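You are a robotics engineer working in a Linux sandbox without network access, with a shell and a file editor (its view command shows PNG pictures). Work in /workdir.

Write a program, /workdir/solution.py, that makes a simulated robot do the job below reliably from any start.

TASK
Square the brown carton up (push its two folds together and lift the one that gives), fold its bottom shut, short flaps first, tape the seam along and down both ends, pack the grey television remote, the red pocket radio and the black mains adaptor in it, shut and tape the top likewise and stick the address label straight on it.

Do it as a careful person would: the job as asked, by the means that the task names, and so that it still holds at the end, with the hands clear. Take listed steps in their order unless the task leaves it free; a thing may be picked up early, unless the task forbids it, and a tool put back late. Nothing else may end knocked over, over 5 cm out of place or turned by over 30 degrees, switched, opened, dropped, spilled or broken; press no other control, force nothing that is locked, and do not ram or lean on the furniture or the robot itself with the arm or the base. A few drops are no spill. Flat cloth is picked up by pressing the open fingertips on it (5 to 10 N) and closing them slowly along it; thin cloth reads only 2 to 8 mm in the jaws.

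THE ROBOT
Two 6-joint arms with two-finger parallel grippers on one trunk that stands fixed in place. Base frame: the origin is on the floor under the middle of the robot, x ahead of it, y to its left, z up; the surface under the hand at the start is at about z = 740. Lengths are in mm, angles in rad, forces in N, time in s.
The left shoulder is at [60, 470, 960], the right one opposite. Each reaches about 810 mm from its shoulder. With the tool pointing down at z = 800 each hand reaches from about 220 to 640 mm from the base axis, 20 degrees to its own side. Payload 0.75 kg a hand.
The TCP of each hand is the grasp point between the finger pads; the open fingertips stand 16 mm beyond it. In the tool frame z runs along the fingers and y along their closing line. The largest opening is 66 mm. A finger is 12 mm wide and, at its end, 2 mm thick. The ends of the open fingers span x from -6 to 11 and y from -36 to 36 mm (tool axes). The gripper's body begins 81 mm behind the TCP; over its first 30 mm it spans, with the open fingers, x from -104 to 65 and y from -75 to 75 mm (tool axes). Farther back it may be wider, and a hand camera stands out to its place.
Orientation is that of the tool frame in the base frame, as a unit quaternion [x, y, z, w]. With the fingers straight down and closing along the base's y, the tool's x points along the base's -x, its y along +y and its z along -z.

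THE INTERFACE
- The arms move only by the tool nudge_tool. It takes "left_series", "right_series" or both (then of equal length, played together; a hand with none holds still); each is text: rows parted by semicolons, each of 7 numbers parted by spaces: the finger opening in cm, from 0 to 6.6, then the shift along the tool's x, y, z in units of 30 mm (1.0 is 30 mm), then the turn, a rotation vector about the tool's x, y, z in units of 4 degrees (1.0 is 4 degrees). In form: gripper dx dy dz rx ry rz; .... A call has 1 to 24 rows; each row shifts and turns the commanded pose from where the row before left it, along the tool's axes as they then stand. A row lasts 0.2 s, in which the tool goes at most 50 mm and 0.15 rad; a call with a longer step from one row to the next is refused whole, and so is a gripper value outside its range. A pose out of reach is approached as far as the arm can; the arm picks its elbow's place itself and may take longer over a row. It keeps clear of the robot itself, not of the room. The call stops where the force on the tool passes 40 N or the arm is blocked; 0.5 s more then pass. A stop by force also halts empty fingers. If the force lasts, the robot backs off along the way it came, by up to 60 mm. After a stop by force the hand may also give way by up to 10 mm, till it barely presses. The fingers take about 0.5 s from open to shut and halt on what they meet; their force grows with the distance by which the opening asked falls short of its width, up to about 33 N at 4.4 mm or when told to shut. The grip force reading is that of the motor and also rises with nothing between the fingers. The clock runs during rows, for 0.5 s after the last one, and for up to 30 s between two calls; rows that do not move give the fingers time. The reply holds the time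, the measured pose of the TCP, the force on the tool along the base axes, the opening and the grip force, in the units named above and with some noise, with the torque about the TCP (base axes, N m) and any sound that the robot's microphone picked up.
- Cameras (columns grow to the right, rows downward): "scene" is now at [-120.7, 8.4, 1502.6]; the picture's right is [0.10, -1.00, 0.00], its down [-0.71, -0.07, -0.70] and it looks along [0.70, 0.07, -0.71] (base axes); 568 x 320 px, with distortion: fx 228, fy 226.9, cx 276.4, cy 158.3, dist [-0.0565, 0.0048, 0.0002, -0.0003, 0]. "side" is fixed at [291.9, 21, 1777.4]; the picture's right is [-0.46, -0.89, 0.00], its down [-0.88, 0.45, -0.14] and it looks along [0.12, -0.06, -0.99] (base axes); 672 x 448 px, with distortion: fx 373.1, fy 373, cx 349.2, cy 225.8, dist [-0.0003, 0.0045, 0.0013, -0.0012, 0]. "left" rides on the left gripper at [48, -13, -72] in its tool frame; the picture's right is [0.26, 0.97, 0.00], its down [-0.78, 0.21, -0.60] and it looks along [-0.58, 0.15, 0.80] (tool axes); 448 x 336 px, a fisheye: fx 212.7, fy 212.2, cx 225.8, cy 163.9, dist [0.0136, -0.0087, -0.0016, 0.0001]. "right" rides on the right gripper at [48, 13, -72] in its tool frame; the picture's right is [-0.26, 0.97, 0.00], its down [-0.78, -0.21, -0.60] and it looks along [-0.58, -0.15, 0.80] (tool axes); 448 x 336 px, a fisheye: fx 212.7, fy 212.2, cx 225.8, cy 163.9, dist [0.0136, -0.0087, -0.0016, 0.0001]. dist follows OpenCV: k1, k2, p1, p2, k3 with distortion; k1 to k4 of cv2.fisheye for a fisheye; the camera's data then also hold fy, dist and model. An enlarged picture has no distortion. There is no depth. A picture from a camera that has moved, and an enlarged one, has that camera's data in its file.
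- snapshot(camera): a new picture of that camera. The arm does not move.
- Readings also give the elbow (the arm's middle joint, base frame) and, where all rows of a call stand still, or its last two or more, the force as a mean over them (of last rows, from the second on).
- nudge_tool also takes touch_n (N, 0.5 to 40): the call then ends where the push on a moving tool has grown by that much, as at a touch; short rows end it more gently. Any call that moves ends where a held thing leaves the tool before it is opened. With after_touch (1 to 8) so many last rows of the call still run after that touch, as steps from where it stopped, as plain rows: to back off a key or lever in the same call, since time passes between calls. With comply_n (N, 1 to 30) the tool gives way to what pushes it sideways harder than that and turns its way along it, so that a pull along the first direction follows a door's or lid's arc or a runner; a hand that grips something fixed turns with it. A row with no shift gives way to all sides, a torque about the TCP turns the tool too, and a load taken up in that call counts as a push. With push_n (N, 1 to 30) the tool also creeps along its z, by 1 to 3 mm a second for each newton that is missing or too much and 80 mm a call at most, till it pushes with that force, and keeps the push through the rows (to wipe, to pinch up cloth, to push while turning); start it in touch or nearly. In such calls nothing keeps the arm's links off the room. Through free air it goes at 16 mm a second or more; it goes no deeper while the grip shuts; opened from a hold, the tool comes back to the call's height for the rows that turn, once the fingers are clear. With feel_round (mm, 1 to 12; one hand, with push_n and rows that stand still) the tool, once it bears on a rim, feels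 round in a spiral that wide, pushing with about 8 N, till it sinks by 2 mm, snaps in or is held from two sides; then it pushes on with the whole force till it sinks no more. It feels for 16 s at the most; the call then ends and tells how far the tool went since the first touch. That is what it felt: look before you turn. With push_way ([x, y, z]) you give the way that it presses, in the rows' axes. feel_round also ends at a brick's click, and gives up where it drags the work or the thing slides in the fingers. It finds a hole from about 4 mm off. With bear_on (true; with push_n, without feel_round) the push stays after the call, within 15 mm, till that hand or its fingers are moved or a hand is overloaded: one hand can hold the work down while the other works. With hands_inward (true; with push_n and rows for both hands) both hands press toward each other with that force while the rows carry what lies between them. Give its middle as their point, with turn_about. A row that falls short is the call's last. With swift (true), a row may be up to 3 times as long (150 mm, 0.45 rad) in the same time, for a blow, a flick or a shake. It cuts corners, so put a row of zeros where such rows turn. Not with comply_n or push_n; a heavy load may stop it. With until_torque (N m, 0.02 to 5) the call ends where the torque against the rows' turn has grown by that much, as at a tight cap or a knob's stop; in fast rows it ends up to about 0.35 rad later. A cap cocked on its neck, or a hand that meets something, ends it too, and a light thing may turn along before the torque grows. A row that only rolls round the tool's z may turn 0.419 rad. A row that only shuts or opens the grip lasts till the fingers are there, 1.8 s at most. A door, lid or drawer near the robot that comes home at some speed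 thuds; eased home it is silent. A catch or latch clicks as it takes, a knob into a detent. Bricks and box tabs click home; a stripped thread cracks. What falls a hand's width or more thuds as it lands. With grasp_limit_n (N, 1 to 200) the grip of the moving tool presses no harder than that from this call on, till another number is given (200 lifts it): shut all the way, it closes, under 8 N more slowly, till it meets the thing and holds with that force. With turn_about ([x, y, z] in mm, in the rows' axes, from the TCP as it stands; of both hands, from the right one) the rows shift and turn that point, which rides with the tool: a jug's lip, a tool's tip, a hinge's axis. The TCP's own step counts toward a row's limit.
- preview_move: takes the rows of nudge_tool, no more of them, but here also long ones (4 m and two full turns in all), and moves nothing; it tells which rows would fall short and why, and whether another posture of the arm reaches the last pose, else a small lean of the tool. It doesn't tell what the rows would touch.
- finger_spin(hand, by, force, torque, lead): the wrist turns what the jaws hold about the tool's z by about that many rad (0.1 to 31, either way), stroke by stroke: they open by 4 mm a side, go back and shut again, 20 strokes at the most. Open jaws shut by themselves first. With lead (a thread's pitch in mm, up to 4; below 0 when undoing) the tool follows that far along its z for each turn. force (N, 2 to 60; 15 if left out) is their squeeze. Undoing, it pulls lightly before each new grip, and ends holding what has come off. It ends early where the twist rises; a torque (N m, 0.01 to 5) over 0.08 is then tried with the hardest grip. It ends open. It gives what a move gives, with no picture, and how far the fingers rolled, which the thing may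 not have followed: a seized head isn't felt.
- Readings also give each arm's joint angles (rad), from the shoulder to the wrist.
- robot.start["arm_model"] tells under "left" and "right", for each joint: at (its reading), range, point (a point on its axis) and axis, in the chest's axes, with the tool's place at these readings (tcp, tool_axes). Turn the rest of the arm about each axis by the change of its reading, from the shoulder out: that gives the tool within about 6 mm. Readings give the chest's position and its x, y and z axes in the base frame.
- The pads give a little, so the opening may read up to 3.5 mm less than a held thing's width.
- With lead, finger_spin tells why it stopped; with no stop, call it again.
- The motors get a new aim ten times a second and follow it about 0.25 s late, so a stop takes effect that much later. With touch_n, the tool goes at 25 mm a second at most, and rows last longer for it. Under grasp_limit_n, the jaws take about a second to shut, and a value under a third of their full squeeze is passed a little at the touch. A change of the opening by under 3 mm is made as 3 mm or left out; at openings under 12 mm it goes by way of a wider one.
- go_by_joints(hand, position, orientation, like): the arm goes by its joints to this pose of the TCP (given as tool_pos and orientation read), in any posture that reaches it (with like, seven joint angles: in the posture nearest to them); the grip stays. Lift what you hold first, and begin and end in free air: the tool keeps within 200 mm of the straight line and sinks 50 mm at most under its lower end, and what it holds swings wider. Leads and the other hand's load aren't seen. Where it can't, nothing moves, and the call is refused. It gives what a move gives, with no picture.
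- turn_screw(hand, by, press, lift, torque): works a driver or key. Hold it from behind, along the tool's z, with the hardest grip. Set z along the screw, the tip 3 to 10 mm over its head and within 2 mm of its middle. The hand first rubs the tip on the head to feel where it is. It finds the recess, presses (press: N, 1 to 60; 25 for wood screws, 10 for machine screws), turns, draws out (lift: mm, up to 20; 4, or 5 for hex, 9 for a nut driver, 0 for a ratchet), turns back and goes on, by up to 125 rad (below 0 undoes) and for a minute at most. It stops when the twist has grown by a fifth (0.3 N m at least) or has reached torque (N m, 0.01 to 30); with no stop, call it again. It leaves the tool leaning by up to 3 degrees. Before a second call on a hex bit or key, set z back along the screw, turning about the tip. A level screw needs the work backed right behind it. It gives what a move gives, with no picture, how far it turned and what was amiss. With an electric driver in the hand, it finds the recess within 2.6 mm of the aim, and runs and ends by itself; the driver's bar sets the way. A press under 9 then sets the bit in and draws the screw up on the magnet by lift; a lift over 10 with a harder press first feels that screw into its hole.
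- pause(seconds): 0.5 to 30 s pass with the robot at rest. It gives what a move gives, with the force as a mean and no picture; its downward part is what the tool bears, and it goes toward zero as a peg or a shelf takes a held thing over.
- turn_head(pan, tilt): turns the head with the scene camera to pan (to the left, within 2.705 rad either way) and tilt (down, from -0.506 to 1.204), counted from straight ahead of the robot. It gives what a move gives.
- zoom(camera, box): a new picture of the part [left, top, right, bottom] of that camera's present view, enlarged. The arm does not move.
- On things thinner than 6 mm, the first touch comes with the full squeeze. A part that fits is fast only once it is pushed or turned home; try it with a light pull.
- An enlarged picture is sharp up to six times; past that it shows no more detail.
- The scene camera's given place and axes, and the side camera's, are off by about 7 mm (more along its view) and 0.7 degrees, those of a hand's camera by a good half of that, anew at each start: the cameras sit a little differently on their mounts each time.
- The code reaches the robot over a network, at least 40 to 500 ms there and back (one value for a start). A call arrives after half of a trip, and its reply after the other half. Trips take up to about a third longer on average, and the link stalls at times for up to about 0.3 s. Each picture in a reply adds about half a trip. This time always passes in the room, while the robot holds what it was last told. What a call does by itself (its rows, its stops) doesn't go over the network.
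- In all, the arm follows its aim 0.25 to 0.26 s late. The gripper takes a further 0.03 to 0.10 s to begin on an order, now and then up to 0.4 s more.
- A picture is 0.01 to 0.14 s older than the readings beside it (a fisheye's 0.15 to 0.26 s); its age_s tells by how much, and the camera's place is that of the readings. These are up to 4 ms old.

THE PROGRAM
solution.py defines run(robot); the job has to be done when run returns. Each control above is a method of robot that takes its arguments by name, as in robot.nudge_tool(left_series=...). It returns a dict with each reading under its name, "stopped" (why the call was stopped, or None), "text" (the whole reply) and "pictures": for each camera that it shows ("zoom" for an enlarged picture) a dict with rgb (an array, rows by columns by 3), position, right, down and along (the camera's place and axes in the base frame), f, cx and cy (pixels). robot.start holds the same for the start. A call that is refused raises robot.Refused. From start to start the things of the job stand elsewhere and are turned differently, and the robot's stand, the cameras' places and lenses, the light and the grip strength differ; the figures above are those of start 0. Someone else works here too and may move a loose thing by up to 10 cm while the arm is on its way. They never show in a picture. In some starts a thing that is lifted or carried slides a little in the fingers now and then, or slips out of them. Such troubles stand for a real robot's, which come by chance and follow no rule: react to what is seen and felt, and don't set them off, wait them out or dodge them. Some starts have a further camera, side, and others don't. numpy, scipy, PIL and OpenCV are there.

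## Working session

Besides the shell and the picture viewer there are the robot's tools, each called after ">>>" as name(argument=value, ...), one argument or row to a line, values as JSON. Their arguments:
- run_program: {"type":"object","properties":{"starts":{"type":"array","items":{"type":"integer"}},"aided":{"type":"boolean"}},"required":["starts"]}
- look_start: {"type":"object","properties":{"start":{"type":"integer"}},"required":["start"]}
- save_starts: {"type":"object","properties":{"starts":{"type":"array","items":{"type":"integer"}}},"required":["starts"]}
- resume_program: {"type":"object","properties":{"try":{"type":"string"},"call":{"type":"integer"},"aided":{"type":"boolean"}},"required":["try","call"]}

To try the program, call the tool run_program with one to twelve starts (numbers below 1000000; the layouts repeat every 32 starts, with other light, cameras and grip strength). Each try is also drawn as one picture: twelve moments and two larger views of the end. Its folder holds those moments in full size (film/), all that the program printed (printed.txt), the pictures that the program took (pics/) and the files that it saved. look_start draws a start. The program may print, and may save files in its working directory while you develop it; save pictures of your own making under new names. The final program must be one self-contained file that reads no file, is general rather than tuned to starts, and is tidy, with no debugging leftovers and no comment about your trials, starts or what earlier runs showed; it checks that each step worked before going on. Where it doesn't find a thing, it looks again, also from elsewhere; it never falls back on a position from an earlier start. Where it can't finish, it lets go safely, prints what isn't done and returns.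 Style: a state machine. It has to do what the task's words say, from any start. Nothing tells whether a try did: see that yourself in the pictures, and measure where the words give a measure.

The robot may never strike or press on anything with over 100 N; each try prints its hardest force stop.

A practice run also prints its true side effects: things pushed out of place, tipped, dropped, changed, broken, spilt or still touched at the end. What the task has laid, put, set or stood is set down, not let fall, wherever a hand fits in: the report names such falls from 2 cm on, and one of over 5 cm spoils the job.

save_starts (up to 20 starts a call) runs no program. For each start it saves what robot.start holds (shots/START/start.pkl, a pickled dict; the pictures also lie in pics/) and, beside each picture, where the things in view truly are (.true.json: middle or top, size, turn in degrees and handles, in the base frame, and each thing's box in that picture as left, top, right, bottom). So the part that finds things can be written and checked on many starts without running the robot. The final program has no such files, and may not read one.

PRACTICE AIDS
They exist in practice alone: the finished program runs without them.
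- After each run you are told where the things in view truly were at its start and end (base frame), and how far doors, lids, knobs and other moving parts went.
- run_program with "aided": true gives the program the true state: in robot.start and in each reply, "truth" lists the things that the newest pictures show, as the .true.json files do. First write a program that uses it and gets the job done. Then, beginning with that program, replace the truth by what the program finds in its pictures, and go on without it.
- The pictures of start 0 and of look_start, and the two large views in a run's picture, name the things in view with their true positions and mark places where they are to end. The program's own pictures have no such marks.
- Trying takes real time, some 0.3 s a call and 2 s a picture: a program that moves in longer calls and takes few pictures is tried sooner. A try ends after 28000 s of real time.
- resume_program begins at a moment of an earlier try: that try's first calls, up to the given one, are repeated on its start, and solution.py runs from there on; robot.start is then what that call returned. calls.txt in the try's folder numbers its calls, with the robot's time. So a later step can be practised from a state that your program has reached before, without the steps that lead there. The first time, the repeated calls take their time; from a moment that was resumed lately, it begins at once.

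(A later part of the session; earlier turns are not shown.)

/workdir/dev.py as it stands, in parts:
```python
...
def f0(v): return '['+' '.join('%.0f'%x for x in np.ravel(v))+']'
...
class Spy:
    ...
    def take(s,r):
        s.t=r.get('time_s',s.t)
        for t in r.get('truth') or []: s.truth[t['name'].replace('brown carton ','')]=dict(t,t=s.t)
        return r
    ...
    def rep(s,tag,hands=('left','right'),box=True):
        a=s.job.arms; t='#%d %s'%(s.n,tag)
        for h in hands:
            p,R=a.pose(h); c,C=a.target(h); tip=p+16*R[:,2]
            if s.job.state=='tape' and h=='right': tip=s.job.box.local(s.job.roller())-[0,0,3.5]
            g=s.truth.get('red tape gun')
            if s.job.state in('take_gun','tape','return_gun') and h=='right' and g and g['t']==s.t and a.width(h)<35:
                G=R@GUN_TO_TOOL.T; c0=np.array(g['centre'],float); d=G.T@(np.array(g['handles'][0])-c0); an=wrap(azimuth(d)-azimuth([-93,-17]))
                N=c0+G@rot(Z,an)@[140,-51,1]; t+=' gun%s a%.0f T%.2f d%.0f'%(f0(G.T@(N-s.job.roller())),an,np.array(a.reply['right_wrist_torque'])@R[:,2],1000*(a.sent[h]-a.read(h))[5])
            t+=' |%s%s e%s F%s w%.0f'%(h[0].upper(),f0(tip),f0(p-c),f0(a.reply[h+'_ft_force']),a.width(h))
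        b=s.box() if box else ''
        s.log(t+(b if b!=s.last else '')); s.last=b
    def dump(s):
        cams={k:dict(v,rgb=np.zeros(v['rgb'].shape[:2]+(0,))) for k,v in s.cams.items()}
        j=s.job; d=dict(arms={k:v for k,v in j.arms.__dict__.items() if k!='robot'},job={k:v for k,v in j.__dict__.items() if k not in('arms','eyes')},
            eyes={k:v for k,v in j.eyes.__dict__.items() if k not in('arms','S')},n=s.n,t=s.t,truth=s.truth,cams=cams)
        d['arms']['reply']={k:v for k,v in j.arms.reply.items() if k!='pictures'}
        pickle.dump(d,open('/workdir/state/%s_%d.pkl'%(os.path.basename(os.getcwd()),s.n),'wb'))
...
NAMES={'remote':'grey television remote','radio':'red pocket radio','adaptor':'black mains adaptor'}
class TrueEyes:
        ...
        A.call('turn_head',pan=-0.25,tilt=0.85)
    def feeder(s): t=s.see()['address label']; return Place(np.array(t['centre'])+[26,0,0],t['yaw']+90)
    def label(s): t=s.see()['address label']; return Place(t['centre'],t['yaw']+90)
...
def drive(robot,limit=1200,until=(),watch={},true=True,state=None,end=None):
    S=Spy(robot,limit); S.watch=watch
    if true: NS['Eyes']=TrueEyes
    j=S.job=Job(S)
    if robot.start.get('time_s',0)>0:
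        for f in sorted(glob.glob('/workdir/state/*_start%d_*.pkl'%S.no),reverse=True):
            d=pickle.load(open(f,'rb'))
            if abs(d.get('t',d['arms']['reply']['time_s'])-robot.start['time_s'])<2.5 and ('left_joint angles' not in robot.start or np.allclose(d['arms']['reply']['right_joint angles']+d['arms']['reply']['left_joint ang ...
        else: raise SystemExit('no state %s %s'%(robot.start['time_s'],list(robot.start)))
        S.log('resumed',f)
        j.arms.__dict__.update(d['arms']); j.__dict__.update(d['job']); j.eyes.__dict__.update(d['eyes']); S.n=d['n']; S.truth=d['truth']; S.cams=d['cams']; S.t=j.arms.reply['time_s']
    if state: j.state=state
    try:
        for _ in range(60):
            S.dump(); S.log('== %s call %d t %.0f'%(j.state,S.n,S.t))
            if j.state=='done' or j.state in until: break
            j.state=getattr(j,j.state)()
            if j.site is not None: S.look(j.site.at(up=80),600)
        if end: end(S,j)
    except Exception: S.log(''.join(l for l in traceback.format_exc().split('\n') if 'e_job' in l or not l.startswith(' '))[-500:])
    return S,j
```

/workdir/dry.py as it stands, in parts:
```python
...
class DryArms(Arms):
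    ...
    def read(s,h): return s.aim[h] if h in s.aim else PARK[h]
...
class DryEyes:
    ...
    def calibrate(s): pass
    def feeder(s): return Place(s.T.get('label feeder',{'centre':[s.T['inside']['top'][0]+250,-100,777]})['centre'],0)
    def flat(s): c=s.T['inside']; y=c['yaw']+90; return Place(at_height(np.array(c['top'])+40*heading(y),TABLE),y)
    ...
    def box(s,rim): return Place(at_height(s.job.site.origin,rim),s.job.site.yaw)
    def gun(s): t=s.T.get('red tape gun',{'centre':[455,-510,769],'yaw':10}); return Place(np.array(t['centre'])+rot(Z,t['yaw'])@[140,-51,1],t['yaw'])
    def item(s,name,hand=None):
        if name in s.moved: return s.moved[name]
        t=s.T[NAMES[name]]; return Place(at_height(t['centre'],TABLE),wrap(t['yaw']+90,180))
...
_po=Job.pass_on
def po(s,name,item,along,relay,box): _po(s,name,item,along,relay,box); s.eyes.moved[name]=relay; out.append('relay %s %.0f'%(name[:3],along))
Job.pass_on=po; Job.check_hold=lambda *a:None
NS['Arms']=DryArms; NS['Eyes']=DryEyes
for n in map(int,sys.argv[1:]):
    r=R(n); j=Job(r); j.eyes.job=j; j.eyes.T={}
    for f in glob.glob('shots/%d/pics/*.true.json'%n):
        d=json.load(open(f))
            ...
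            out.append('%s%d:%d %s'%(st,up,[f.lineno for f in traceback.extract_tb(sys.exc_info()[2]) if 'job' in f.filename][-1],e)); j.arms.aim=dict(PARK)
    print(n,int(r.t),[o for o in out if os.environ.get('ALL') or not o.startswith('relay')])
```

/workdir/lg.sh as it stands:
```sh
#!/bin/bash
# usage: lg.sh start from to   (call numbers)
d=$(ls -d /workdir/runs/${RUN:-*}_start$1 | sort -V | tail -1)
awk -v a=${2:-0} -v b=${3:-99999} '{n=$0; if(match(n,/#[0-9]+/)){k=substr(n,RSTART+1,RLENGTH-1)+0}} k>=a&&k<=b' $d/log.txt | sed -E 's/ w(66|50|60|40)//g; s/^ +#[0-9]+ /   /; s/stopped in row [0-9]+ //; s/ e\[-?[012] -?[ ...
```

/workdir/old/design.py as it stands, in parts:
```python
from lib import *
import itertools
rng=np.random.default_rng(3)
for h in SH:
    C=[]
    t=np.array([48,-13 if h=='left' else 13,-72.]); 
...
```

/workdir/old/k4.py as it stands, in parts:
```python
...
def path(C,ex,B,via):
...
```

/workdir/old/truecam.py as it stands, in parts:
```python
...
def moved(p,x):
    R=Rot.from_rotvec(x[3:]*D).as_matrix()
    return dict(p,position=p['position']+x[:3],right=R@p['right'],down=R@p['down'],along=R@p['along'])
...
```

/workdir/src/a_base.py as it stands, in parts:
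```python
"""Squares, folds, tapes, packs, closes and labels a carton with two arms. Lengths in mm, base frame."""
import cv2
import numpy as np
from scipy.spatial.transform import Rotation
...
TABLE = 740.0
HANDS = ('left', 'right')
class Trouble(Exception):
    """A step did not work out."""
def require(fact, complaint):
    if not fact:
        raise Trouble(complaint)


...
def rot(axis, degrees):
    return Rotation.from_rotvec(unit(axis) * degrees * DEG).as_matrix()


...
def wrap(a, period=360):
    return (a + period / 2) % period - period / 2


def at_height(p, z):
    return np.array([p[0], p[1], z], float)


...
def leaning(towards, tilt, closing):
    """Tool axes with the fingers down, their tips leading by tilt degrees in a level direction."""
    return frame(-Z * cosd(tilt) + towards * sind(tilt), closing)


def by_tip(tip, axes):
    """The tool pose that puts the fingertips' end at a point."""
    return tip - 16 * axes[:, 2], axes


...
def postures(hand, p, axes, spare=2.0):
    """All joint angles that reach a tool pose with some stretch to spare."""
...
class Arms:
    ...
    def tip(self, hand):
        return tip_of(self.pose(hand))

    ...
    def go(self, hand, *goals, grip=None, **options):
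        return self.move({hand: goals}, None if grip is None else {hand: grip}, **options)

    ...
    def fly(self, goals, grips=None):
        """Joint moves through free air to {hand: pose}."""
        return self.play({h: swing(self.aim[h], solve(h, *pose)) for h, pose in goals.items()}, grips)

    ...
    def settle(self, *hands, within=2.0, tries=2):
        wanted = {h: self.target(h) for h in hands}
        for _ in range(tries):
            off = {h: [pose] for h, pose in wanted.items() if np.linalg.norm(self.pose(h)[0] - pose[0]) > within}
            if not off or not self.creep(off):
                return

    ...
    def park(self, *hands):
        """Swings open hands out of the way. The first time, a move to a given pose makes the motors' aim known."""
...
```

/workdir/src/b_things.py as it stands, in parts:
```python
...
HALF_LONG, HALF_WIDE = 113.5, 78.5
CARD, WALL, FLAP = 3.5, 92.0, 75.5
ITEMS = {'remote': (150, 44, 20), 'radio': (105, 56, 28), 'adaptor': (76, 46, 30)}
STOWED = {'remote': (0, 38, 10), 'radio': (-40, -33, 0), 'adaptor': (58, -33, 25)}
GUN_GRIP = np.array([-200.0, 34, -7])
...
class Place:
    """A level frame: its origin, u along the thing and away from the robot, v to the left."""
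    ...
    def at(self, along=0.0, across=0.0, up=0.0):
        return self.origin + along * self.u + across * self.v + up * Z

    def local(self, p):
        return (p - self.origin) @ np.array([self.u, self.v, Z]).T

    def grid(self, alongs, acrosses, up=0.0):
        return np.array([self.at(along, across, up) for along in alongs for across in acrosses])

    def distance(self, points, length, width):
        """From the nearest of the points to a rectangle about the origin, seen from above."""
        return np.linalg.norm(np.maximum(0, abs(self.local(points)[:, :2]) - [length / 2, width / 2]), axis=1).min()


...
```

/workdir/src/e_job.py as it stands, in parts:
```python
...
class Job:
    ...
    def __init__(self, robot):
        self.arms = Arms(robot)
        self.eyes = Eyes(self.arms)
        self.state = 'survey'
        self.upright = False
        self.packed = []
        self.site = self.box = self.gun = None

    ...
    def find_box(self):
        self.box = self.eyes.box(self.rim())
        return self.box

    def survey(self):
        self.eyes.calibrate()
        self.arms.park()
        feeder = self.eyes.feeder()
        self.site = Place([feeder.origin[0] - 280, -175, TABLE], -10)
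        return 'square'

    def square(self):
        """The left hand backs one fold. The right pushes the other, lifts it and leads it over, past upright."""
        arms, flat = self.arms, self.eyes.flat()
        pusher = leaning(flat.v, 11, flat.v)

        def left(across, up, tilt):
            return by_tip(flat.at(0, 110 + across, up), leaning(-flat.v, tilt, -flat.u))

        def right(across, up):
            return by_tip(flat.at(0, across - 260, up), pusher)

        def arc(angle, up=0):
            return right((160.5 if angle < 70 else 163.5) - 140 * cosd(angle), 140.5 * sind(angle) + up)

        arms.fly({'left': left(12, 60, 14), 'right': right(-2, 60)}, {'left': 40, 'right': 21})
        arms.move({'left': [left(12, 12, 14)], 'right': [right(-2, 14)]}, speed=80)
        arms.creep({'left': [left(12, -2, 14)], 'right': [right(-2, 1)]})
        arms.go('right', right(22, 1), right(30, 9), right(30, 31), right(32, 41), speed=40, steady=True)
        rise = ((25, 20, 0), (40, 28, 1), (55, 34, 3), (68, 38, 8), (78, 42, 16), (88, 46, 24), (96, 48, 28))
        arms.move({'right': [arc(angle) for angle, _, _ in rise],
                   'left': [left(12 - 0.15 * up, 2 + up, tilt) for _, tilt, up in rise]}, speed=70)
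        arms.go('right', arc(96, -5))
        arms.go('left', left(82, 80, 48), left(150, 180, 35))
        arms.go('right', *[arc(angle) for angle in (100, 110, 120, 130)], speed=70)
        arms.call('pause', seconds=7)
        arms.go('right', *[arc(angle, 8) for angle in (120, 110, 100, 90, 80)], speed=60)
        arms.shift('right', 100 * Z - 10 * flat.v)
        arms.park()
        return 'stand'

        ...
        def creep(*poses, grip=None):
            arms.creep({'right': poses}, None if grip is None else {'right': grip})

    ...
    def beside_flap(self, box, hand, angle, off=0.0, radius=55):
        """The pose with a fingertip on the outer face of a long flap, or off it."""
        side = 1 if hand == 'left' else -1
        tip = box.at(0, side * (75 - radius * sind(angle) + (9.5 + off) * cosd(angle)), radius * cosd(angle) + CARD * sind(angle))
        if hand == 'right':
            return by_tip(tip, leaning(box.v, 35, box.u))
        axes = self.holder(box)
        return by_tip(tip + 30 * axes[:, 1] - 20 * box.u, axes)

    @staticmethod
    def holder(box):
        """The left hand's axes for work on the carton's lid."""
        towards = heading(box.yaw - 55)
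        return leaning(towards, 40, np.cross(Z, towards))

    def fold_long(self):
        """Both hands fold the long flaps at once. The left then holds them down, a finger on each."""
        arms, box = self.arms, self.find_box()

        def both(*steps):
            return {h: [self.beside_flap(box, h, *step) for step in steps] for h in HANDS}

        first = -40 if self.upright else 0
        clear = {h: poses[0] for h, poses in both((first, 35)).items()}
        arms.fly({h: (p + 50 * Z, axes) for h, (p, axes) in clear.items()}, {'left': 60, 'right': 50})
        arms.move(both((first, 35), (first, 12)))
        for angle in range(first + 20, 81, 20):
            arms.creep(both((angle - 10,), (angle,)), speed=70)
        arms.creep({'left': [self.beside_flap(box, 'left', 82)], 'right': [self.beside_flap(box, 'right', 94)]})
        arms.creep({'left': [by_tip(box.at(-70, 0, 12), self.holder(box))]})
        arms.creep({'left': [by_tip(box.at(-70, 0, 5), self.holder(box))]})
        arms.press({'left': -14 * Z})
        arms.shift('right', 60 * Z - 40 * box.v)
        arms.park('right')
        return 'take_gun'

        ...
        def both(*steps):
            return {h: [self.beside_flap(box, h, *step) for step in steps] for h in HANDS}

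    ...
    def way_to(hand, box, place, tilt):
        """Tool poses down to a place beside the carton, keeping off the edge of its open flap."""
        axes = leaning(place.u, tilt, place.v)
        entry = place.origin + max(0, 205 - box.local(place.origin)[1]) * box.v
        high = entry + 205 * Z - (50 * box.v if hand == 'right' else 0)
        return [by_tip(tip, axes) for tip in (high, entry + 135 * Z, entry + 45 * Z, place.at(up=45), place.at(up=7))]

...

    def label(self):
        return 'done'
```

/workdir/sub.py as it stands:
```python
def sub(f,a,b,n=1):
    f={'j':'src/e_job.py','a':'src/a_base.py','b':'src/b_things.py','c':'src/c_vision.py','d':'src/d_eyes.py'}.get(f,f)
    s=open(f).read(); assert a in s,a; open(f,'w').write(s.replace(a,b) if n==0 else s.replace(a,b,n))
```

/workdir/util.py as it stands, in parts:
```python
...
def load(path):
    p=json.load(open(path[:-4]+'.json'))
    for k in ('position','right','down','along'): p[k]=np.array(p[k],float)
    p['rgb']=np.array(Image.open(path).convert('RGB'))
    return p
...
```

```bash
cd /workdir; cat > t.py <<'E'
from dev import *
import json
L={}
for n in range(32):
    T={}
    for f in glob.glob('shots/%d/pics/*.true.json'%n):
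        d=json.load(open(f))
        for t in (d if isinstance(d,list) else d['things']): T[t['name'].replace('brown carton ','')]=t
    L[n]=T
    def g(k,o=90):
        if k not in T: return '-'
        t=T[k]; return '%d,%d,%d'%(*t.get('centre',t.get('top'))[:2],wrap(t['yaw']+o,180))
    print(n,'lab',g('address label'),'flat',g('brown carton'),'rad',g(NAMES['radio']),'rem',g(NAMES['remote']),'ada',g(NAMES['adaptor']),'gun',g('red tape gun',0))
pickle.dump(L,open('layouts.pkl','wb'))
E
python3 t.py
```

```text
0 lab 579,-50,0 flat 375,-80,0 rad 320,92,0 rem 340,175,0 ada 495,130,0 gun 405,-460,10
1 lab 653,-79,-7 flat 477,-202,-2 rad 424,43,14 rem 407,142,3 ada 537,67,2 gun -
2 lab 604,-33,4 flat 422,-144,-13 rad 372,88,-11 rem 343,180,9 ada 520,129,33 gun -
3 lab 649,-82,-7 flat 473,-105,-13 rad 316,44,35 rem 417,143,5 ada 553,102,-9 gun -
4 lab 661,-90,1 flat - rad 473,46,-12 rem 452,122,-1 ada 596,50,18 gun 494,-485,8
5 lab 627,-134,1 flat 451,-193,-12 rad 346,-6,-17 rem 375,76,1 ada 569,22,-32 gun 448,-531,3
6 lab 680,-143,14 flat - rad 387,-11,28 rem 426,89,-10 ada 614,48,1 gun -
7 lab 613,-33,-10 flat 433,-87,11 rad 326,81,3 rem 381,180,-6 ada 565,110,-6 gun -
8 lab 631,-95,-1 flat 457,-168,14 rad 408,39,-6 rem 369,126,-2 ada 562,104,-24 gun -
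9 lab 588,-39,8 flat 383,-106,7 rad 357,93,-14 rem 340,175,0 ada 541,152,-18 gun 404,-466,13
10 lab 659,-134,0 flat - rad 383,-16,-1 rem 456,78,4 ada 601,52,6 gun -
11 lab 579,-50,0 flat - rad 337,90,8 rem 340,175,0 ada 495,130,0 gun 405,-460,10
12 lab 625,-92,7 flat 466,-95,6 rad 337,37,4 rem 357,114,-2 ada 541,74,-26 gun -
13 lab 629,-100,0 flat 383,-131,2 rad 323,44,-1 rem 367,111,2 ada 545,80,0 gun -
14 lab 610,-36,-8 flat 433,-113,6 rad 334,85,14 rem 407,176,0 ada 574,146,-3 gun 454,-435,6
15 lab 641,-92,3 flat - rad 425,38,4 rem 422,112,4 ada 583,98,21 gun 444,-504,17
16 lab 640,-77,2 flat 426,-137,3 rad 422,37,-24 rem 366,145,-13 ada 557,111,32 gun 456,-469,17
17 lab 615,-89,-5 flat 455,-135,12 rad 431,42,8 rem 378,126,-1 ada 572,71,-8 gun -
18 lab 582,-47,3 flat - rad 368,96,-6 rem 340,177,1 ada 533,150,-31 gun 397,-486,18
19 lab 596,-45,9 flat 412,-85,-15 rad 338,87,1 rem 370,162,4 ada 530,140,13 gun -
20 lab 588,-43,5 flat 388,-111,6 rad 382,88,-27 rem 340,175,0 ada 502,133,-1 gun -
21 lab 640,-193,0 flat 426,-281,7 rad 337,-72,5 rem 371,7,-4 ada 515,-49,-21 gun -
22 lab 642,-84,-4 flat 422,-155,3 rad 371,48,1 rem 403,121,-5 ada 567,48,15 gun -
23 lab 629,-200,0 flat 425,-230,0 rad 359,-78,10 rem 390,25,0 ada 545,-20,0 gun -
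24 lab 656,-87,9 flat - rad 470,31,-6 rem 438,138,7 ada 625,65,16 gun 500,-515,6
25 lab 622,-89,7 flat 445,-180,-14 rad 407,29,5 rem 367,118,2 ada 547,107,-13 gun -
26 lab 627,-91,6 flat - rad 396,36,1 rem 372,134,12 ada 556,48,-9 gun 449,-491,18
27 lab 618,-95,0 flat 425,-130,0 rad 366,32,-7 rem 361,150,15 ada 527,80,-5 gun -
28 lab 629,-100,0 flat 425,-130,0 rad 370,42,0 rem 390,125,0 ada 545,80,0 gun -
29 lab 629,-100,0 flat 425,-130,0 rad 370,42,0 rem 390,125,0 ada 545,80,0 gun -
30 lab 629,-100,0 flat 425,-130,0 rad 370,42,0 rem 390,125,0 ada 545,80,0 gun 455,-510,10
31 lab 629,-100,0 flat 425,-130,0 rad 370,42,0 rem 390,125,0 ada 545,80,0 gun 455,-510,10
```

```bash
cd /workdir; python3 - <<'E'
s=open('src/e_job.py').read()
a=s.index('    @staticmethod\n    def way_to'); b=s.index('    def label(self):')
s=s[:a]+'''    def way_to(self, hand, item, along, twist, tilt):
        """Tool poses down to a grip on a thing beside the carton, keeping off the edge of its open flap."""
        place = Place(item.at(along), item.yaw + twist)
        entry = place.origin + max(0, 188 - self.box.local(place.origin)[1]) * self.box.v
        high = entry + (205 * Z - 50 * self.box.v if hand == 'right' else 140 * Z)
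        tips = high, entry + 120 * Z, entry + 45 * Z, place.at(up=45), place.at(up=7)
        return [by_tip(tip, leaning(place.u, tilt, place.v)) for tip in tips]

    def pack(self):
        """The right hand stows what it can take. The left hand passes the rest to where it can."""
        items = {name: self.eyes.item(name) for name in ITEMS if name not in self.packed}
        if not items:
            return 'fold_short'
        box = self.find_box()

        def clear(name, points):
            return all(items[other].distance(points, *ITEMS[other][:2]) > 3 for other in items if other != name)

        def takes(hand, name, item, along, twist, tilt):
            fingers = Place(item.at(along), item.yaw + twist).grid((-10 - tilt / 2, 0, 10), (-40, -33, 33, 40))
            return clear(name, fingers) and all(postures(hand, *pose, spare=8) for pose in self.way_to(hand, item, along, twist, tilt))

        def relays(name):
            length, width, _ = ITEMS[name]
            for across, ahead in itertools.product((195, 210, 180, 165, 225, 240), (0, 20, 40, 60)):
                relay = Place(box.at(length / 2 - 115 + ahead, across), 0)
                relay.origin[2] = TABLE
                outline = relay.grid(np.linspace(-length, length, 16) / 2, (-width / 2 - 10, 0, width / 2 + 10))
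                if clear(name, outline) and takes('right', name, relay, *STOWED[name][2:]):
                    yield relay

        names = sorted(items, key=lambda name: items[name].origin[1] + 0.5 * items[name].origin[0])
        for name in names:
            if takes('right', name, items[name], *STOWED[name][2:]):
                self.stow(name, items[name])
                return 'pack'
        for off, name, twist, tilt in itertools.product((0, 0.1, -0.1, 0.2, -0.2, 0.3, -0.3), names, (0, -12, -24), (0, 10, 20, 30, 38)):
            grip = off * ITEMS[name][0], twist, tilt
            if (ITEMS[name][1] < 50 or not twist) and takes('left', name, items[name], *grip):
                for relay in relays(name):
                    self.pass_on(name, items[name], grip, relay)
                    return 'pack'
        raise Trouble('there is no room to take the things')

    def pick(self, hand, name, item, grip):
        """Takes a thing across its width and lifts it. Gives the fingertips' height over its underside and the way back."""
        arms = self.arms
        way = self.way_to(hand, item, *grip)
        arms.fly({hand: way[0]}, {hand: 66})
        arms.go(hand, way[1])
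        seen = self.eyes.item(name, hand)
        require(np.linalg.norm(seen.origin - item.origin) < 15, 'the %s has been moved' % name)
        way = self.way_to(hand, seen, *grip)
        arms.go(hand, *way[2:4])
        arms.settle(hand, within=1.5)
        arms.creep({hand: way[4:]})
        height = arms.tip(hand)[2] - TABLE
        require(height < ITEMS[name][2] - 6, 'a finger is not down beside the %s' % name)
        arms.grip(hand, 0, rows=4)
        arms.go(hand, *way[3:1:-1])
        self.check_hold(hand, name)
        return height, way[1::-1]

    def check_hold(self, hand, name):
        require(abs(self.arms.width(hand) + 1.5 - ITEMS[name][1]) < 6, 'the %s is not in the jaws' % name)

    def pass_on(self, name, item, grip, relay):
        arms = self.arms
        height, _ = self.pick('left', name, item, grip)
        way = self.way_to('left', relay, grip[0], 0, grip[2])
        arms.go('left', *way[2:4])
        arms.creep({'left': [by_tip(relay.at(grip[0], 0, height - 1), way[4][1])]})
        arms.grip('left', 66)
        arms.go('left', *way[3::-1])
        arms.park('left')

    def stow(self, name, item):
        arms = self.arms
        along, across, *grip = STOWED[name]
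        height, way_back = self.pick('right', name, item, grip)
        floor = Place(at_height(self.box.at(along + grip[0]), TABLE + 2 * CARD), self.box.yaw)
        axes = rot(floor.u, 15 * np.sign(across)) @ leaning(floor.u, grip[2], floor.v)
        down = [by_tip(floor.at(-0.3 * along * (up > 100), across * part, up), axes) for part, up in ((0.6, 200), (0.8, 90), (1, 35))]
        arms.go('right', *way_back, down[0])
        self.check_hold('right', name)
        arms.go('right', *down[1:], speed=90)
        arms.creep({'right': [by_tip(floor.at(0, across, height + 5), axes)]}, speed=40)
        arms.grip('right', min(66, ITEMS[name][1] + 12))
        arms.go('right', *down[::-1])
        arms.park('right')
        self.packed.append(name)

'''+s[b:]
open('src/e_job.py','w').write(s)
from sub import sub
sub('b',"STOWED = {'remote': (0, 38, 10), 'radio': (-40, -33, 0), 'adaptor': (58, -33, 25)}","STOWED = {'remote': (0, 36, 0, 0, 12), 'radio': (-40, -32, 15, 0, 8), 'adaptor': (58, -32, 0, 0, 25)}")
sub('a','import cv2\n','import itertools\n\nimport cv2\n')
sub('j','''        self.site = Place([feeder.origin[0] - 280, -175, TABLE], -10)
''','''        self.feeder = feeder
        self.site = self.free_site(-175)
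''')
sub('j','''    def square(self):''','''    def free_site(self, leftmost):
        """Where the carton is to stand: before the label feeder and clear of the things that go into it."""
        outlines = [self.eyes.item(name).grid((-size[0] / 2, size[0] / 2), (-size[1] / 2,)) for name, size in ITEMS.items()]
        site = Place([max(self.feeder.origin[0] - 280, 350 if self.upright else 0), leftmost, TABLE], -10)
        room = site.local(np.concatenate(outlines))[:, 1].min() - HALF_WIDE - 22
        return Place(site.origin + min(0, room) * Y, site.yaw)

    def square(self):''')
sub('j','''        arms, box = self.arms, self.find_box()

        def hands(off''','''        arms, box = self.arms, self.find_box()
        self.upright = True
        self.site = self.free_site(-195)

        def hands(off''')
sub('j','''        arms.park()
        self.upright = True
''','''        arms.park()
''')
sub('j','self.site = self.box = self.gun = None','self.feeder = self.site = self.box = self.gun = None')
sub('j','''        def both(*steps):
            return {h: [self.beside_flap(box, h, *step) for step in steps] for h in HANDS}

        inside =''','''        def both(*steps):
            return {h: [self.beside_flap(box, h, angle * part, *rest) for angle, *rest in steps] for h, part in zip(HANDS, (0.72, 1))}

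        inside =''')
s=open('dry.py').read()
a=s.index("    for f in glob.glob('shots"); b=s.index("    out=[]")
s=s[:a]+"    j.eyes.T=L[n]\n"+s[b:]
s=s.replace("for n in map(int","L=pickle.load(open('layouts.pkl','rb'))\nfor n in map(int")
s=s.replace("def feeder(s): return Place(s.T.get('label feeder',{'centre':[s.T['inside']['top'][0]+250,-100,777]})['centre'],0)","def feeder(s): t=s.T['address label']; return Place(np.array(t['centre'])+[26,0,0],t['yaw']+90)\n    def label(s): t=s.T['address label']; return Place(t['centre'],t['yaw']+90)")
s=s.replace("t=s.T.get('red tape gun',{'centre':[455,-510,769],'yaw':10})","t=s.T.get('red tape gun',{'centre':np.array(s.T['address label']['centre'])+[-174,-410,-46],'yaw':10})")
s=s.replace("def po(s,name,item,along,relay,box): _po(s,name,item,along,relay,box); s.eyes.moved[name]=relay; out.append('relay %s %.0f'%(name[:3],along))","def po(s,name,item,grip,relay): _po(s,name,item,grip,relay); s.eyes.moved[name]=relay; out.append('relay %s%s'%(name[:3],f0(grip)))")
s=s.replace("print(n,int(r.t),[o for o in out if os.environ.get('ALL') or not o.startswith('relay')])","o=[o for o in dict.fromkeys(out) if os.environ.get('ALL') or not o.startswith('relay')]\n    if o: print(n,int(r.t),f0(j.site.origin[:2]),' | '.join(o).replace('does not reach','!').replace('the ','').replace('relay ','').replace(' hand',''))")
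open('dry.py','w').write(s)
E
ALL=1 python3 dry.py $(seq 0 31)
```

```text
0 590 [350 -195] rad[0 0 0] | rem[0 0 0] | ada[0 0 0]
1 563 [399 -195] square0:53 left ! [481. -77. 816.] | rad[0 0 0] | ada[0 0 20] | rem[0 0 0]
2 568 [350 -195] square0:55 left ! [450. -21. 761.] | rad[0 0 0] | rem[0 0 0] | ada[0 0 0]
3 542 [395 -195] square0:53 left ! [502.  18. 816.] | rem[0 0 0] | ada[0 0 10]
4 564 [407 -195] square0:53 left ! [469. -25. 816.] | rad[0 0 10] | rem[0 0 0] | ada[0 -24 38]
5 541 [373 -195] square0:53 left ! [477. -69. 816.] | rem[0 0 0] | ada[0 0 30]
6 465 [426 -195] square0:53 left ! [521. -93. 816.] | tape0:280 left ! [ 456. -113.  995.] | return_gun0:288 right ! [ 403. -498. 1114.] | turn_over0:330 left ! [ 438. -124.  816.] | pack1:425 left ! [420.   4. 896.] | tape1:280 left ! [ 456. -133.  923.] | return_gun1:288 right ! [ 422. -487. 1089.]
7 592 [359 -195] rad[0 0 0] | rem[0 0 0] | ada[0 0 20]
8 592 [377 -195] rad[0 0 0] | rem[0 0 0] | ada[0 0 20]
9 592 [350 -195] rad[0 0 0] | rem[0 0 0] | ada[0 0 0]
10 528 [405 -195] square0:53 left ! [ 429. -116.  816.] | stand0:86 right wrist cannot follow to [ 454. -196.  988.] | rem[0 0 0] | ada[0 -12 38]
11 590 [350 -195] rad[0 0 0] | rem[0 0 0] | ada[0 0 0]
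12 570 [371 -195] rem[0 0 0] | ada[0 0 20]
13 570 [375 -195] rem[0 0 0] | ada[0 0 20]
14 592 [356 -195] rad[0 0 0] | rem[0 0 0] | ada[0 0 10]
15 592 [387 -195] rad[0 0 0] | rem[0 0 0] | ada[0 0 38]
16 591 [386 -195] rad[0 0 0] | rem[0 0 0] | ada[0 0 30]
17 593 [361 -195] rad[0 0 0] | rem[0 0 0] | ada[0 0 30]
18 591 [350 -195] rad[0 0 0] | rem[0 0 0] | ada[0 0 0]
19 590 [350 -195] rad[0 0 0] | rem[0 0 0] | ada[0 0 0]
20 591 [350 -195] rad[0 0 0] | rem[0 0 0] | ada[0 0 0]
21 402 [386 -224] square0:53 left ! [ 411. -155.  816.] | fold_long0:164 left ! [ 396. -159.  958.] | tape0:253 left ! [ 416. -161.  968.] | return_gun0:288 right ! [ 387. -498. 1114.] | tape1:280 left ! [ 416. -161.  900.] | return_gun1:288 right ! [ 409. -482. 1091.]
22 591 [388 -195] rad[0 0 0] | rem[0 0 0] | ada[0 -12 30]
23 426 [375 -227] square0:53 left ! [ 425. -104.  816.] | fold_long0:164 left ! [ 384. -170.  950.] | tape0:253 left ! [ 405. -165.  968.] | return_gun0:288 right ! [ 383. -498. 1114.] | ada[0 -12 38] | tape1:280 left ! [ 405. -165.  923.] | return_gun1:288 right ! [ 410. -477. 1093.]
24 565 [402 -195] square0:53 left ! [519. -33. 816.] | rad[0 0 10] | rem[0 0 0] | ada[0 -24 38]
25 563 [368 -195] square0:53 left ! [476. -58. 816.] | rad[0 0 0] | rem[0 0 0] | ada[0 0 10]
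26 568 [373 -195] square0:55 left ! [452. -31. 754.] | rad[0 0 0] | rem[0 0 0] | ada[0 0 30]
27 570 [364 -195] rem[0 0 0] | ada[0 0 10]
28 591 [375 -195] rad[0 0 0] | rem[0 0 0] | ada[0 0 20]
29 591 [375 -195] rad[0 0 0] | rem[0 0 0] | ada[0 0 20]
30 591 [375 -195] rad[0 0 0] | rem[0 0 0] | ada[0 0 20]
31 591 [375 -195] rad[0 0 0] | rem[0 0 0] | ada[0 0 20]
```

```bash
cd /workdir; python3 - <<'E'
from sub import sub
sub('dev.py',"    if state: j.state=state\n","    if state: j.state=state\n    if j.state!='survey' and j.feeder is None: j.feeder=j.eyes.feeder()\n")
E
cat > solution.py <<'E'
import sys; sys.path.insert(0,'/workdir')
from dev import *
def run(robot):
    drive(robot,900,until=('label',),watch={'fold_long':(500,'side'),'tape':(500,'side')})
E
```

```text
(no output)
```

>>> resume_program(
  try="040_start13",
  call=133,
  aided=true,
)

```text
start 13: the program ran to its end; ended at 359 s after 81 calls; force stops 0; side effects: sent remote is still touched; picture: runs/050_start13/film.png
truly, at the start (base frame, mm): brown carton middle [383.0, -131.0, 742.0], turned -88.0 degrees; grey television remote middle [367.0, 111.0, 750.0], turned -88.0 degrees; brown carton inside top [343.0, -132.0, 818.0], turned -88.0 degrees; red pocket radio middle [323.0, 44.0, 754.0], turned 89.0 degrees; black mains adaptor middle [545.0, 80.0, 755.0], turned -90.0 degrees; address label middle [629.0, -100.0, 815.0], turned -90.0 degrees; brown carton back wall middle [388.0, -280.0, 751.0], turned to 178.0 degrees (shut 90.0, open 0.0); brown carton back bottom flap middle [304.0, -283.0, 751.0], turned to 0.0 degrees (shut 90.0, open 0.0); brown carton front bottom flap middle [299.0, -133.0, 742.0], turned to 0.0 degrees (shut 90.0, open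 0.0); brown carton left wall middle [381.0, -96.0, 748.0], turned to 2.0 degrees (shut 90.0, open 0.0); brown carton back top flap middle [471.0, -278.0, 751.0], turned to 0.0 degrees (shut 90.0, open 0.0); brown carton right bottom flap middle [309.0, -318.0, 744.0], turned to -0.0 degrees (shut 90.0, open 0.0); brown carton left bottom flap middle [302.0, -98.0, 748.0], turned to 0.0 degrees (shut 90.0, open 0.0); brown carton front top flap middle [466.0, -128.0, 742.0], turned to 0.0 degrees (shut 90.0, open 0.0); brown carton left top flap middle [461.0, -93.0, 748.0], turned to 0.0 degrees (shut 90.0, open 0.0); label feeder middle [655.0, -100.0, 777.0], turned -90.0 degrees
truly, at the end (base frame, mm): brown carton middle [405.0, -104.0, 787.0], turned -13.0 degrees; grey television remote middle [368.0, 114.0, 785.0], turned -86.0 degrees; brown carton inside top [387.0, -178.0, 748.0], turned -13.0 degrees; red pocket radio middle [321.0, 58.0, 754.0], turned 92.0 degrees; black mains adaptor middle [436.0, -221.0, 762.0], turned -103.0 degrees; address label middle [629.0, -100.0, 815.0], turned -90.0 degrees; brown carton front top flap middle [407.0, -95.0, 870.0], turned to -14.0 degrees (shut 90.0, open 0.0); brown carton front bottom flap middle [396.0, -141.0, 742.0], turned to 90.2 degrees (shut 90.0, open 0.0); brown carton left wall middle [276.0, -152.0, 787.0], turned to 91.8 degrees (shut 90.0, open 0.0); brown carton left bottom flap middle [313.0, -162.0, 746.0], turned to 89.9 degrees (shut 90.0, open 0.0); brown carton left top flap middle [276.0, -152.0, 867.0], turned to -0.0 degrees (shut 90.0, open 0.0); brown carton right bottom flap middle [457.0, -194.0, 746.0], turned to 89.9 degrees (shut 90.0, open 0.0); brown carton right wall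 middle [494.0, -204.0, 787.0], turned to 91.8 degrees (shut 90.0, open 0.0); brown carton back bottom flap middle [374.0, -215.0, 742.0], turned to 90.0 degrees (shut 90.0, open 0.0); brown carton back top flap middle [360.0, -270.0, 866.0], turned to -28.8 degrees (shut 90.0, open 0.0); red tape gun middle [457.0, -509.0, 769.0], turned 10.0 degrees
truly, parts that move: brown carton back wall turns from 90 (shut) to 0 (open) degrees: 178 at the start, 88.2 to 178 on the way, 88.2 at the end; brown carton back bottom flap turns from 90 (shut) to 0 (open) degrees: 0 at the start, 0 to 90.2 on the way, 90 at the end; brown carton front bottom flap turns from 90 (shut) to 0 (open) degrees: 0 at the start, 0 to 90.3 on the way, 90.2 at the end; brown carton left wall turns from 90 (shut) to 0 (open) degrees: 2 at the start, 2 to 91.8 on the way, 91.8 at the end; brown carton back top flap turns from 90 (shut) to 0 (open) degrees: 0 at the start, -56.1 to 0 on the way, -28.8 at the end; brown carton right bottom flap turns from 90 (shut) to 0 (open) degrees: -0 at the start, -0 to 90 on the way, 89.9 at the end; brown carton left bottom flap turns from 90 (shut) to 0 (open) degrees: 0 at the start, 0 to 90 on the way, 89.9 at the end; brown carton front top flap turns from 90 (shut) to 0 (open) degrees: 0 at the start, -30.9 to 1.6 on the way, -14 at the end
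```

```bash
cd /workdir; ./lg.sh 13 145 | sed 's/ sq92//; s/ bt-2[0-9]//; s/ F\[[^]]*\]//g' | grep -v 'turn_over'
```

```text
== spread call 156 t 276
#158 spread:344 |L[404 -131 948] |R[379 -235 949]
#159 spread:345 |L[403 -129 892] e[-3 0 2] |R[378 -236 892]
#160 spread:346 |L[412 -92 882] e[-2 -6 16] |R[371 -291 860] e[1 2 5] || in[390 -185 748] y-11 bt-55 ft-29
#162 spread:348 |L[416 -85 972] e[1 1 -4] |R[368 -294 964] || in[387 -178 748] y-13 ft-14
#163 spread:349 |L[328 400 1057] |R[327 -539 1055] || in[387 -178 748] y-13
== pack call 164 t 294
#169 pick:400 |L[544 79 880] || in[387 -178 748] y-13 ft-14 rem[367 111 750] y2 rad[321 58 754] y2 ada[545 80 755] y0
#170 pick:401 |L[542 79 859] e[-3 -1 -1] || in[387 -178 748] y-13 ft-14
#172 pick:405 |L[542 78 784] e[-3 -2 -1]
#173 pick:406 |L[548 81 784] e[3 1 -1]
#174 pick:406 |L[543 82 779] e[-2 2 -6]
#175 pick:407 |L[544 78 752] e[-1 -2 5]
#176 pick:410 |L[545 78 752] e[-1 -2 5] w45 || in[387 -178 748] y-13 ft-14 ada[546 85 755] y0
#177 pick:411 |L[542 81 779] e[-3 1 -6] w45 || in[387 -178 748] y-13 ft-14 ada[543 87 782] y0
#178 pass_on:422 |L[415 31 779] e[-3 1 -6] w45 || in[387 -178 748] y-13 ft-14 ada[417 36 782] y0
#179 pass_on:423 |L[417 31 755] e[-1 0 4] w45 || in[387 -178 748] y-13 ft-14 ada[418 36 758] y1
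#180 pass_on:424 |L[417 30 755] e[-0 -0 3] || in[387 -178 748] y-13 ft-14 ada[418 36 755] y1
#181 pass_on:425 |L[416 31 874] e[-2 0 -6] || in[387 -178 748] y-13 ft-14
#182 pass_on:426 |L[330 399 1055] || in[387 -178 748] y-13
== pack call 183 t 317
#188 pick:400 |R[406 -15 946] e[-1 -3 1] || in[387 -178 748] y-13 ft-14
#189 pick:401 |R[415 36 860] e[-3 0 0] || in[387 -178 748] y-13 ft-14
#191 pick:405 |R[415 37 782] e[-3 1 -3]
#192 pick:406 |R[417 36 782] e[-1 0 -3]
#193 pick:406 |R[420 35 785]
#194 pick:407 |R[417 36 750] e[-1 -0 3]
#195 pick:410 |R[417 36 749] w45
#196 pick:411 |R[413 34 777] e[-4 -2 -7] w45 || in[387 -178 748] y-13 ft-14 ada[414 34 783] y2
#197 stow:435 |R[422 -205 946] w45 || in[387 -178 748] y-13 ft-14 ada[422 -200 952] y-13
#198 stow:437 |R[434 -221 781] w45 || in[387 -178 748] y-13 ft-14 ada[435 -217 788] y-12
#199 stow:438 |R[436 -222 762] w45 || in[387 -178 748] y-13 ft-14 ada[436 -220 768] y-13
#200 stow:439 |R[436 -223 762] w58 || in[387 -178 748] y-13 ft-14 ada[436 -221 762] y-13
#201 stow:440 |R[420 -202 942] e[-2 4 -5] w58 || in[387 -178 748] y-13 ft-14
#202 stow:441 |R[326 -538 1054] e[-3 1 -1] || in[387 -178 748] y-13
== pack call 203 t 347
#207 pick:400 |L[395 114 881] || in[387 -178 748] y-13 ft-14
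#208 pick:401 |L[395 113 861]
#210 pick:405 |L[396 110 785]
#211 pick:406 |L[397 112 784]
#212 pick:407 |L[397 113 749]
#213 pick:410 |L[397 114 747] w43 || in[387 -178 748] y-13 ft-14 rem[366 116 750] y4
#214 pick:411 |L[398 111 783] w43 || in[387 -178 748] y-13 ft-14 rem[368 114 785] y4
Traceback (most recent call last):  File "/workdir/src/e_job.py", line 392, in pack  File "/workdir/src/e_job.py", line 422, in pass_onjob.Trouble: the left hand does not reach [461.  18. 80
```

```bash
cd /workdir; python3 - <<'E'
from sub import sub
sub('j','''                for relay in relays(name):
                    self.pass_on(name, items[name], grip, relay)
                    return 'pack'
''','''                for relay in relays(name):
                    if takes('left', name, relay, grip[0], 0, tilt):
                        self.pass_on(name, items[name], grip, relay)
                        return 'pack'
''')
E
ALL=1 python3 dry.py 6 13; ls state | grep 050
```

```text
6 485 [426 -195] square0:53 left ! [521. -93. 816.] | tape0:280 left ! [ 456. -113.  995.] | return_gun0:288 right ! [ 403. -498. 1114.] | turn_over0:330 left ! [ 438. -124.  816.] | rem[0 0 0] | ada[0 -12 38] | tape1:280 left ! [ 456. -133.  923.] | return_gun1:288 right ! [ 422. -487. 1089.]
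13 570 [375 -195] rem[0 0 0] | ada[0 0 20]
050_start13_134.pkl
050_start13_156.pkl
050_start13_164.pkl
050_start13_183.pkl
050_start13_203.pkl
```

>>> resume_program(
  try="050_start13",
  call=203,
  aided=true,
)

```text
start 13: the program ran to its end; ended at 562 s after 159 calls; force stops 5, the hardest at 40 N; side effects: parcel front top is still touched; parcel gun is still touched; picture: runs/051_start13/film.png
truly, at the start (base frame, mm): brown carton middle [383.0, -131.0, 742.0], turned -88.0 degrees; grey television remote middle [367.0, 111.0, 750.0], turned -88.0 degrees; brown carton inside top [343.0, -132.0, 818.0], turned -88.0 degrees; red pocket radio middle [323.0, 44.0, 754.0], turned 89.0 degrees; black mains adaptor middle [545.0, 80.0, 755.0], turned -90.0 degrees; address label middle [629.0, -100.0, 815.0], turned -90.0 degrees; brown carton back wall middle [388.0, -280.0, 751.0], turned to 178.0 degrees (shut 90.0, open 0.0); brown carton back bottom flap middle [304.0, -283.0, 751.0], turned to 0.0 degrees (shut 90.0, open 0.0); brown carton front bottom flap middle [299.0, -133.0, 742.0], turned to 0.0 degrees (shut 90.0, open 0.0); brown carton left wall middle [381.0, -96.0, 748.0], turned to 2.0 degrees (shut 90.0, open 0.0); brown carton back top flap middle [471.0, -278.0, 751.0], turned to 0.0 degrees (shut 90.0, open 0.0); brown carton right bottom flap middle [309.0, -318.0, 744.0], turned to -0.0 degrees (shut 90.0, open 0.0); brown carton left bottom flap middle [302.0, -98.0, 748.0], turned to 0.0 degrees (shut 90.0, open 0.0); brown carton front top flap middle [466.0, -128.0, 742.0], turned to 0.0 degrees (shut 90.0, open 0.0); brown carton left top flap middle [461.0, -93.0, 748.0], turned to 0.0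 degrees (shut 90.0, open 0.0); label feeder middle [655.0, -100.0, 777.0], turned -90.0 degrees
truly, at the end (base frame, mm): brown carton middle [446.0, -104.0, 787.0], turned -13.0 degrees; grey television remote middle [437.0, -141.0, 757.0], turned -101.0 degrees; red pocket radio middle [381.0, -198.0, 761.0], turned 79.0 degrees; black mains adaptor middle [476.0, -222.0, 762.0], turned -101.0 degrees; address label middle [629.0, -100.0, 815.0], turned -90.0 degrees; brown carton front top flap middle [445.0, -108.0, 871.0], turned to 5.2 degrees (shut 90.0, open 0.0); red tape gun middle [607.0, -216.0, 951.0], turned 149.0 degrees; brown carton left top flap middle [355.0, -163.0, 841.0], turned to 72.6 degrees (shut 90.0, open 0.0); brown carton right top flap middle [504.0, -196.0, 814.0], turned to 113.0 degrees (shut 90.0, open 0.0); brown carton front bottom flap middle [437.0, -142.0, 742.0], turned to 90.0 degrees (shut 90.0, open 0.0); brown carton left wall middle [320.0, -155.0, 787.0], turned to 90.0 degrees (shut 90.0, open 0.0); brown carton left bottom flap middle [357.0, -164.0, 745.0], turned to 89.7 degrees (shut 90.0, open 0.0); brown carton back top flap middle [412.0, -255.0, 871.0], turned to -1.4 degrees (shut 90.0, open 0.0); brown carton right wall middle [538.0, -204.0, 787.0], turned to 90.0 degrees (shut 90.0, open 0.0); brown carton right bottom flap middle [501.0, -196.0, 745.0], turned to 89.7 degrees (shut 90.0, open 0.0); brown carton back bottom flap middle [420.0, -217.0, 742.0], turned to 90.0 degrees (shut 90.0, open 0.0)
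truly, parts that move: brown carton back wall turns from 90 (shut) to 0 (open) degrees: 178 at the start, 88.2 to 178 on the way, 90 at the end; brown carton back bottom flap turns from 90 (shut) to 0 (open) degrees: 0 at the start, 0 to 90.2 on the way, 90 at the end; brown carton front bottom flap turns from 90 (shut) to 0 (open) degrees: 0 at the start, 0 to 90.3 on the way, 90 at the end; brown carton left wall turns from 90 (shut) to 0 (open) degrees: 2 at the start, 2 to 91.8 on the way, 90 at the end; brown carton back top flap turns from 90 (shut) to 0 (open) degrees: 0 at the start, -56.1 to 8.6 on the way, -1.4 at the end; brown carton right bottom flap turns from 90 (shut) to 0 (open) degrees: -0 at the start, -0 to 90 on the way, 89.7 at the end; brown carton left bottom flap turns from 90 (shut) to 0 (open) degrees: 0 at the start, 0 to 90 on the way, 89.7 at the end; brown carton front top flap turns from 90 (shut) to 0 (open) degrees: 0 at the start, -30.9 to 7.4 on the way, 5.2 at the end
```

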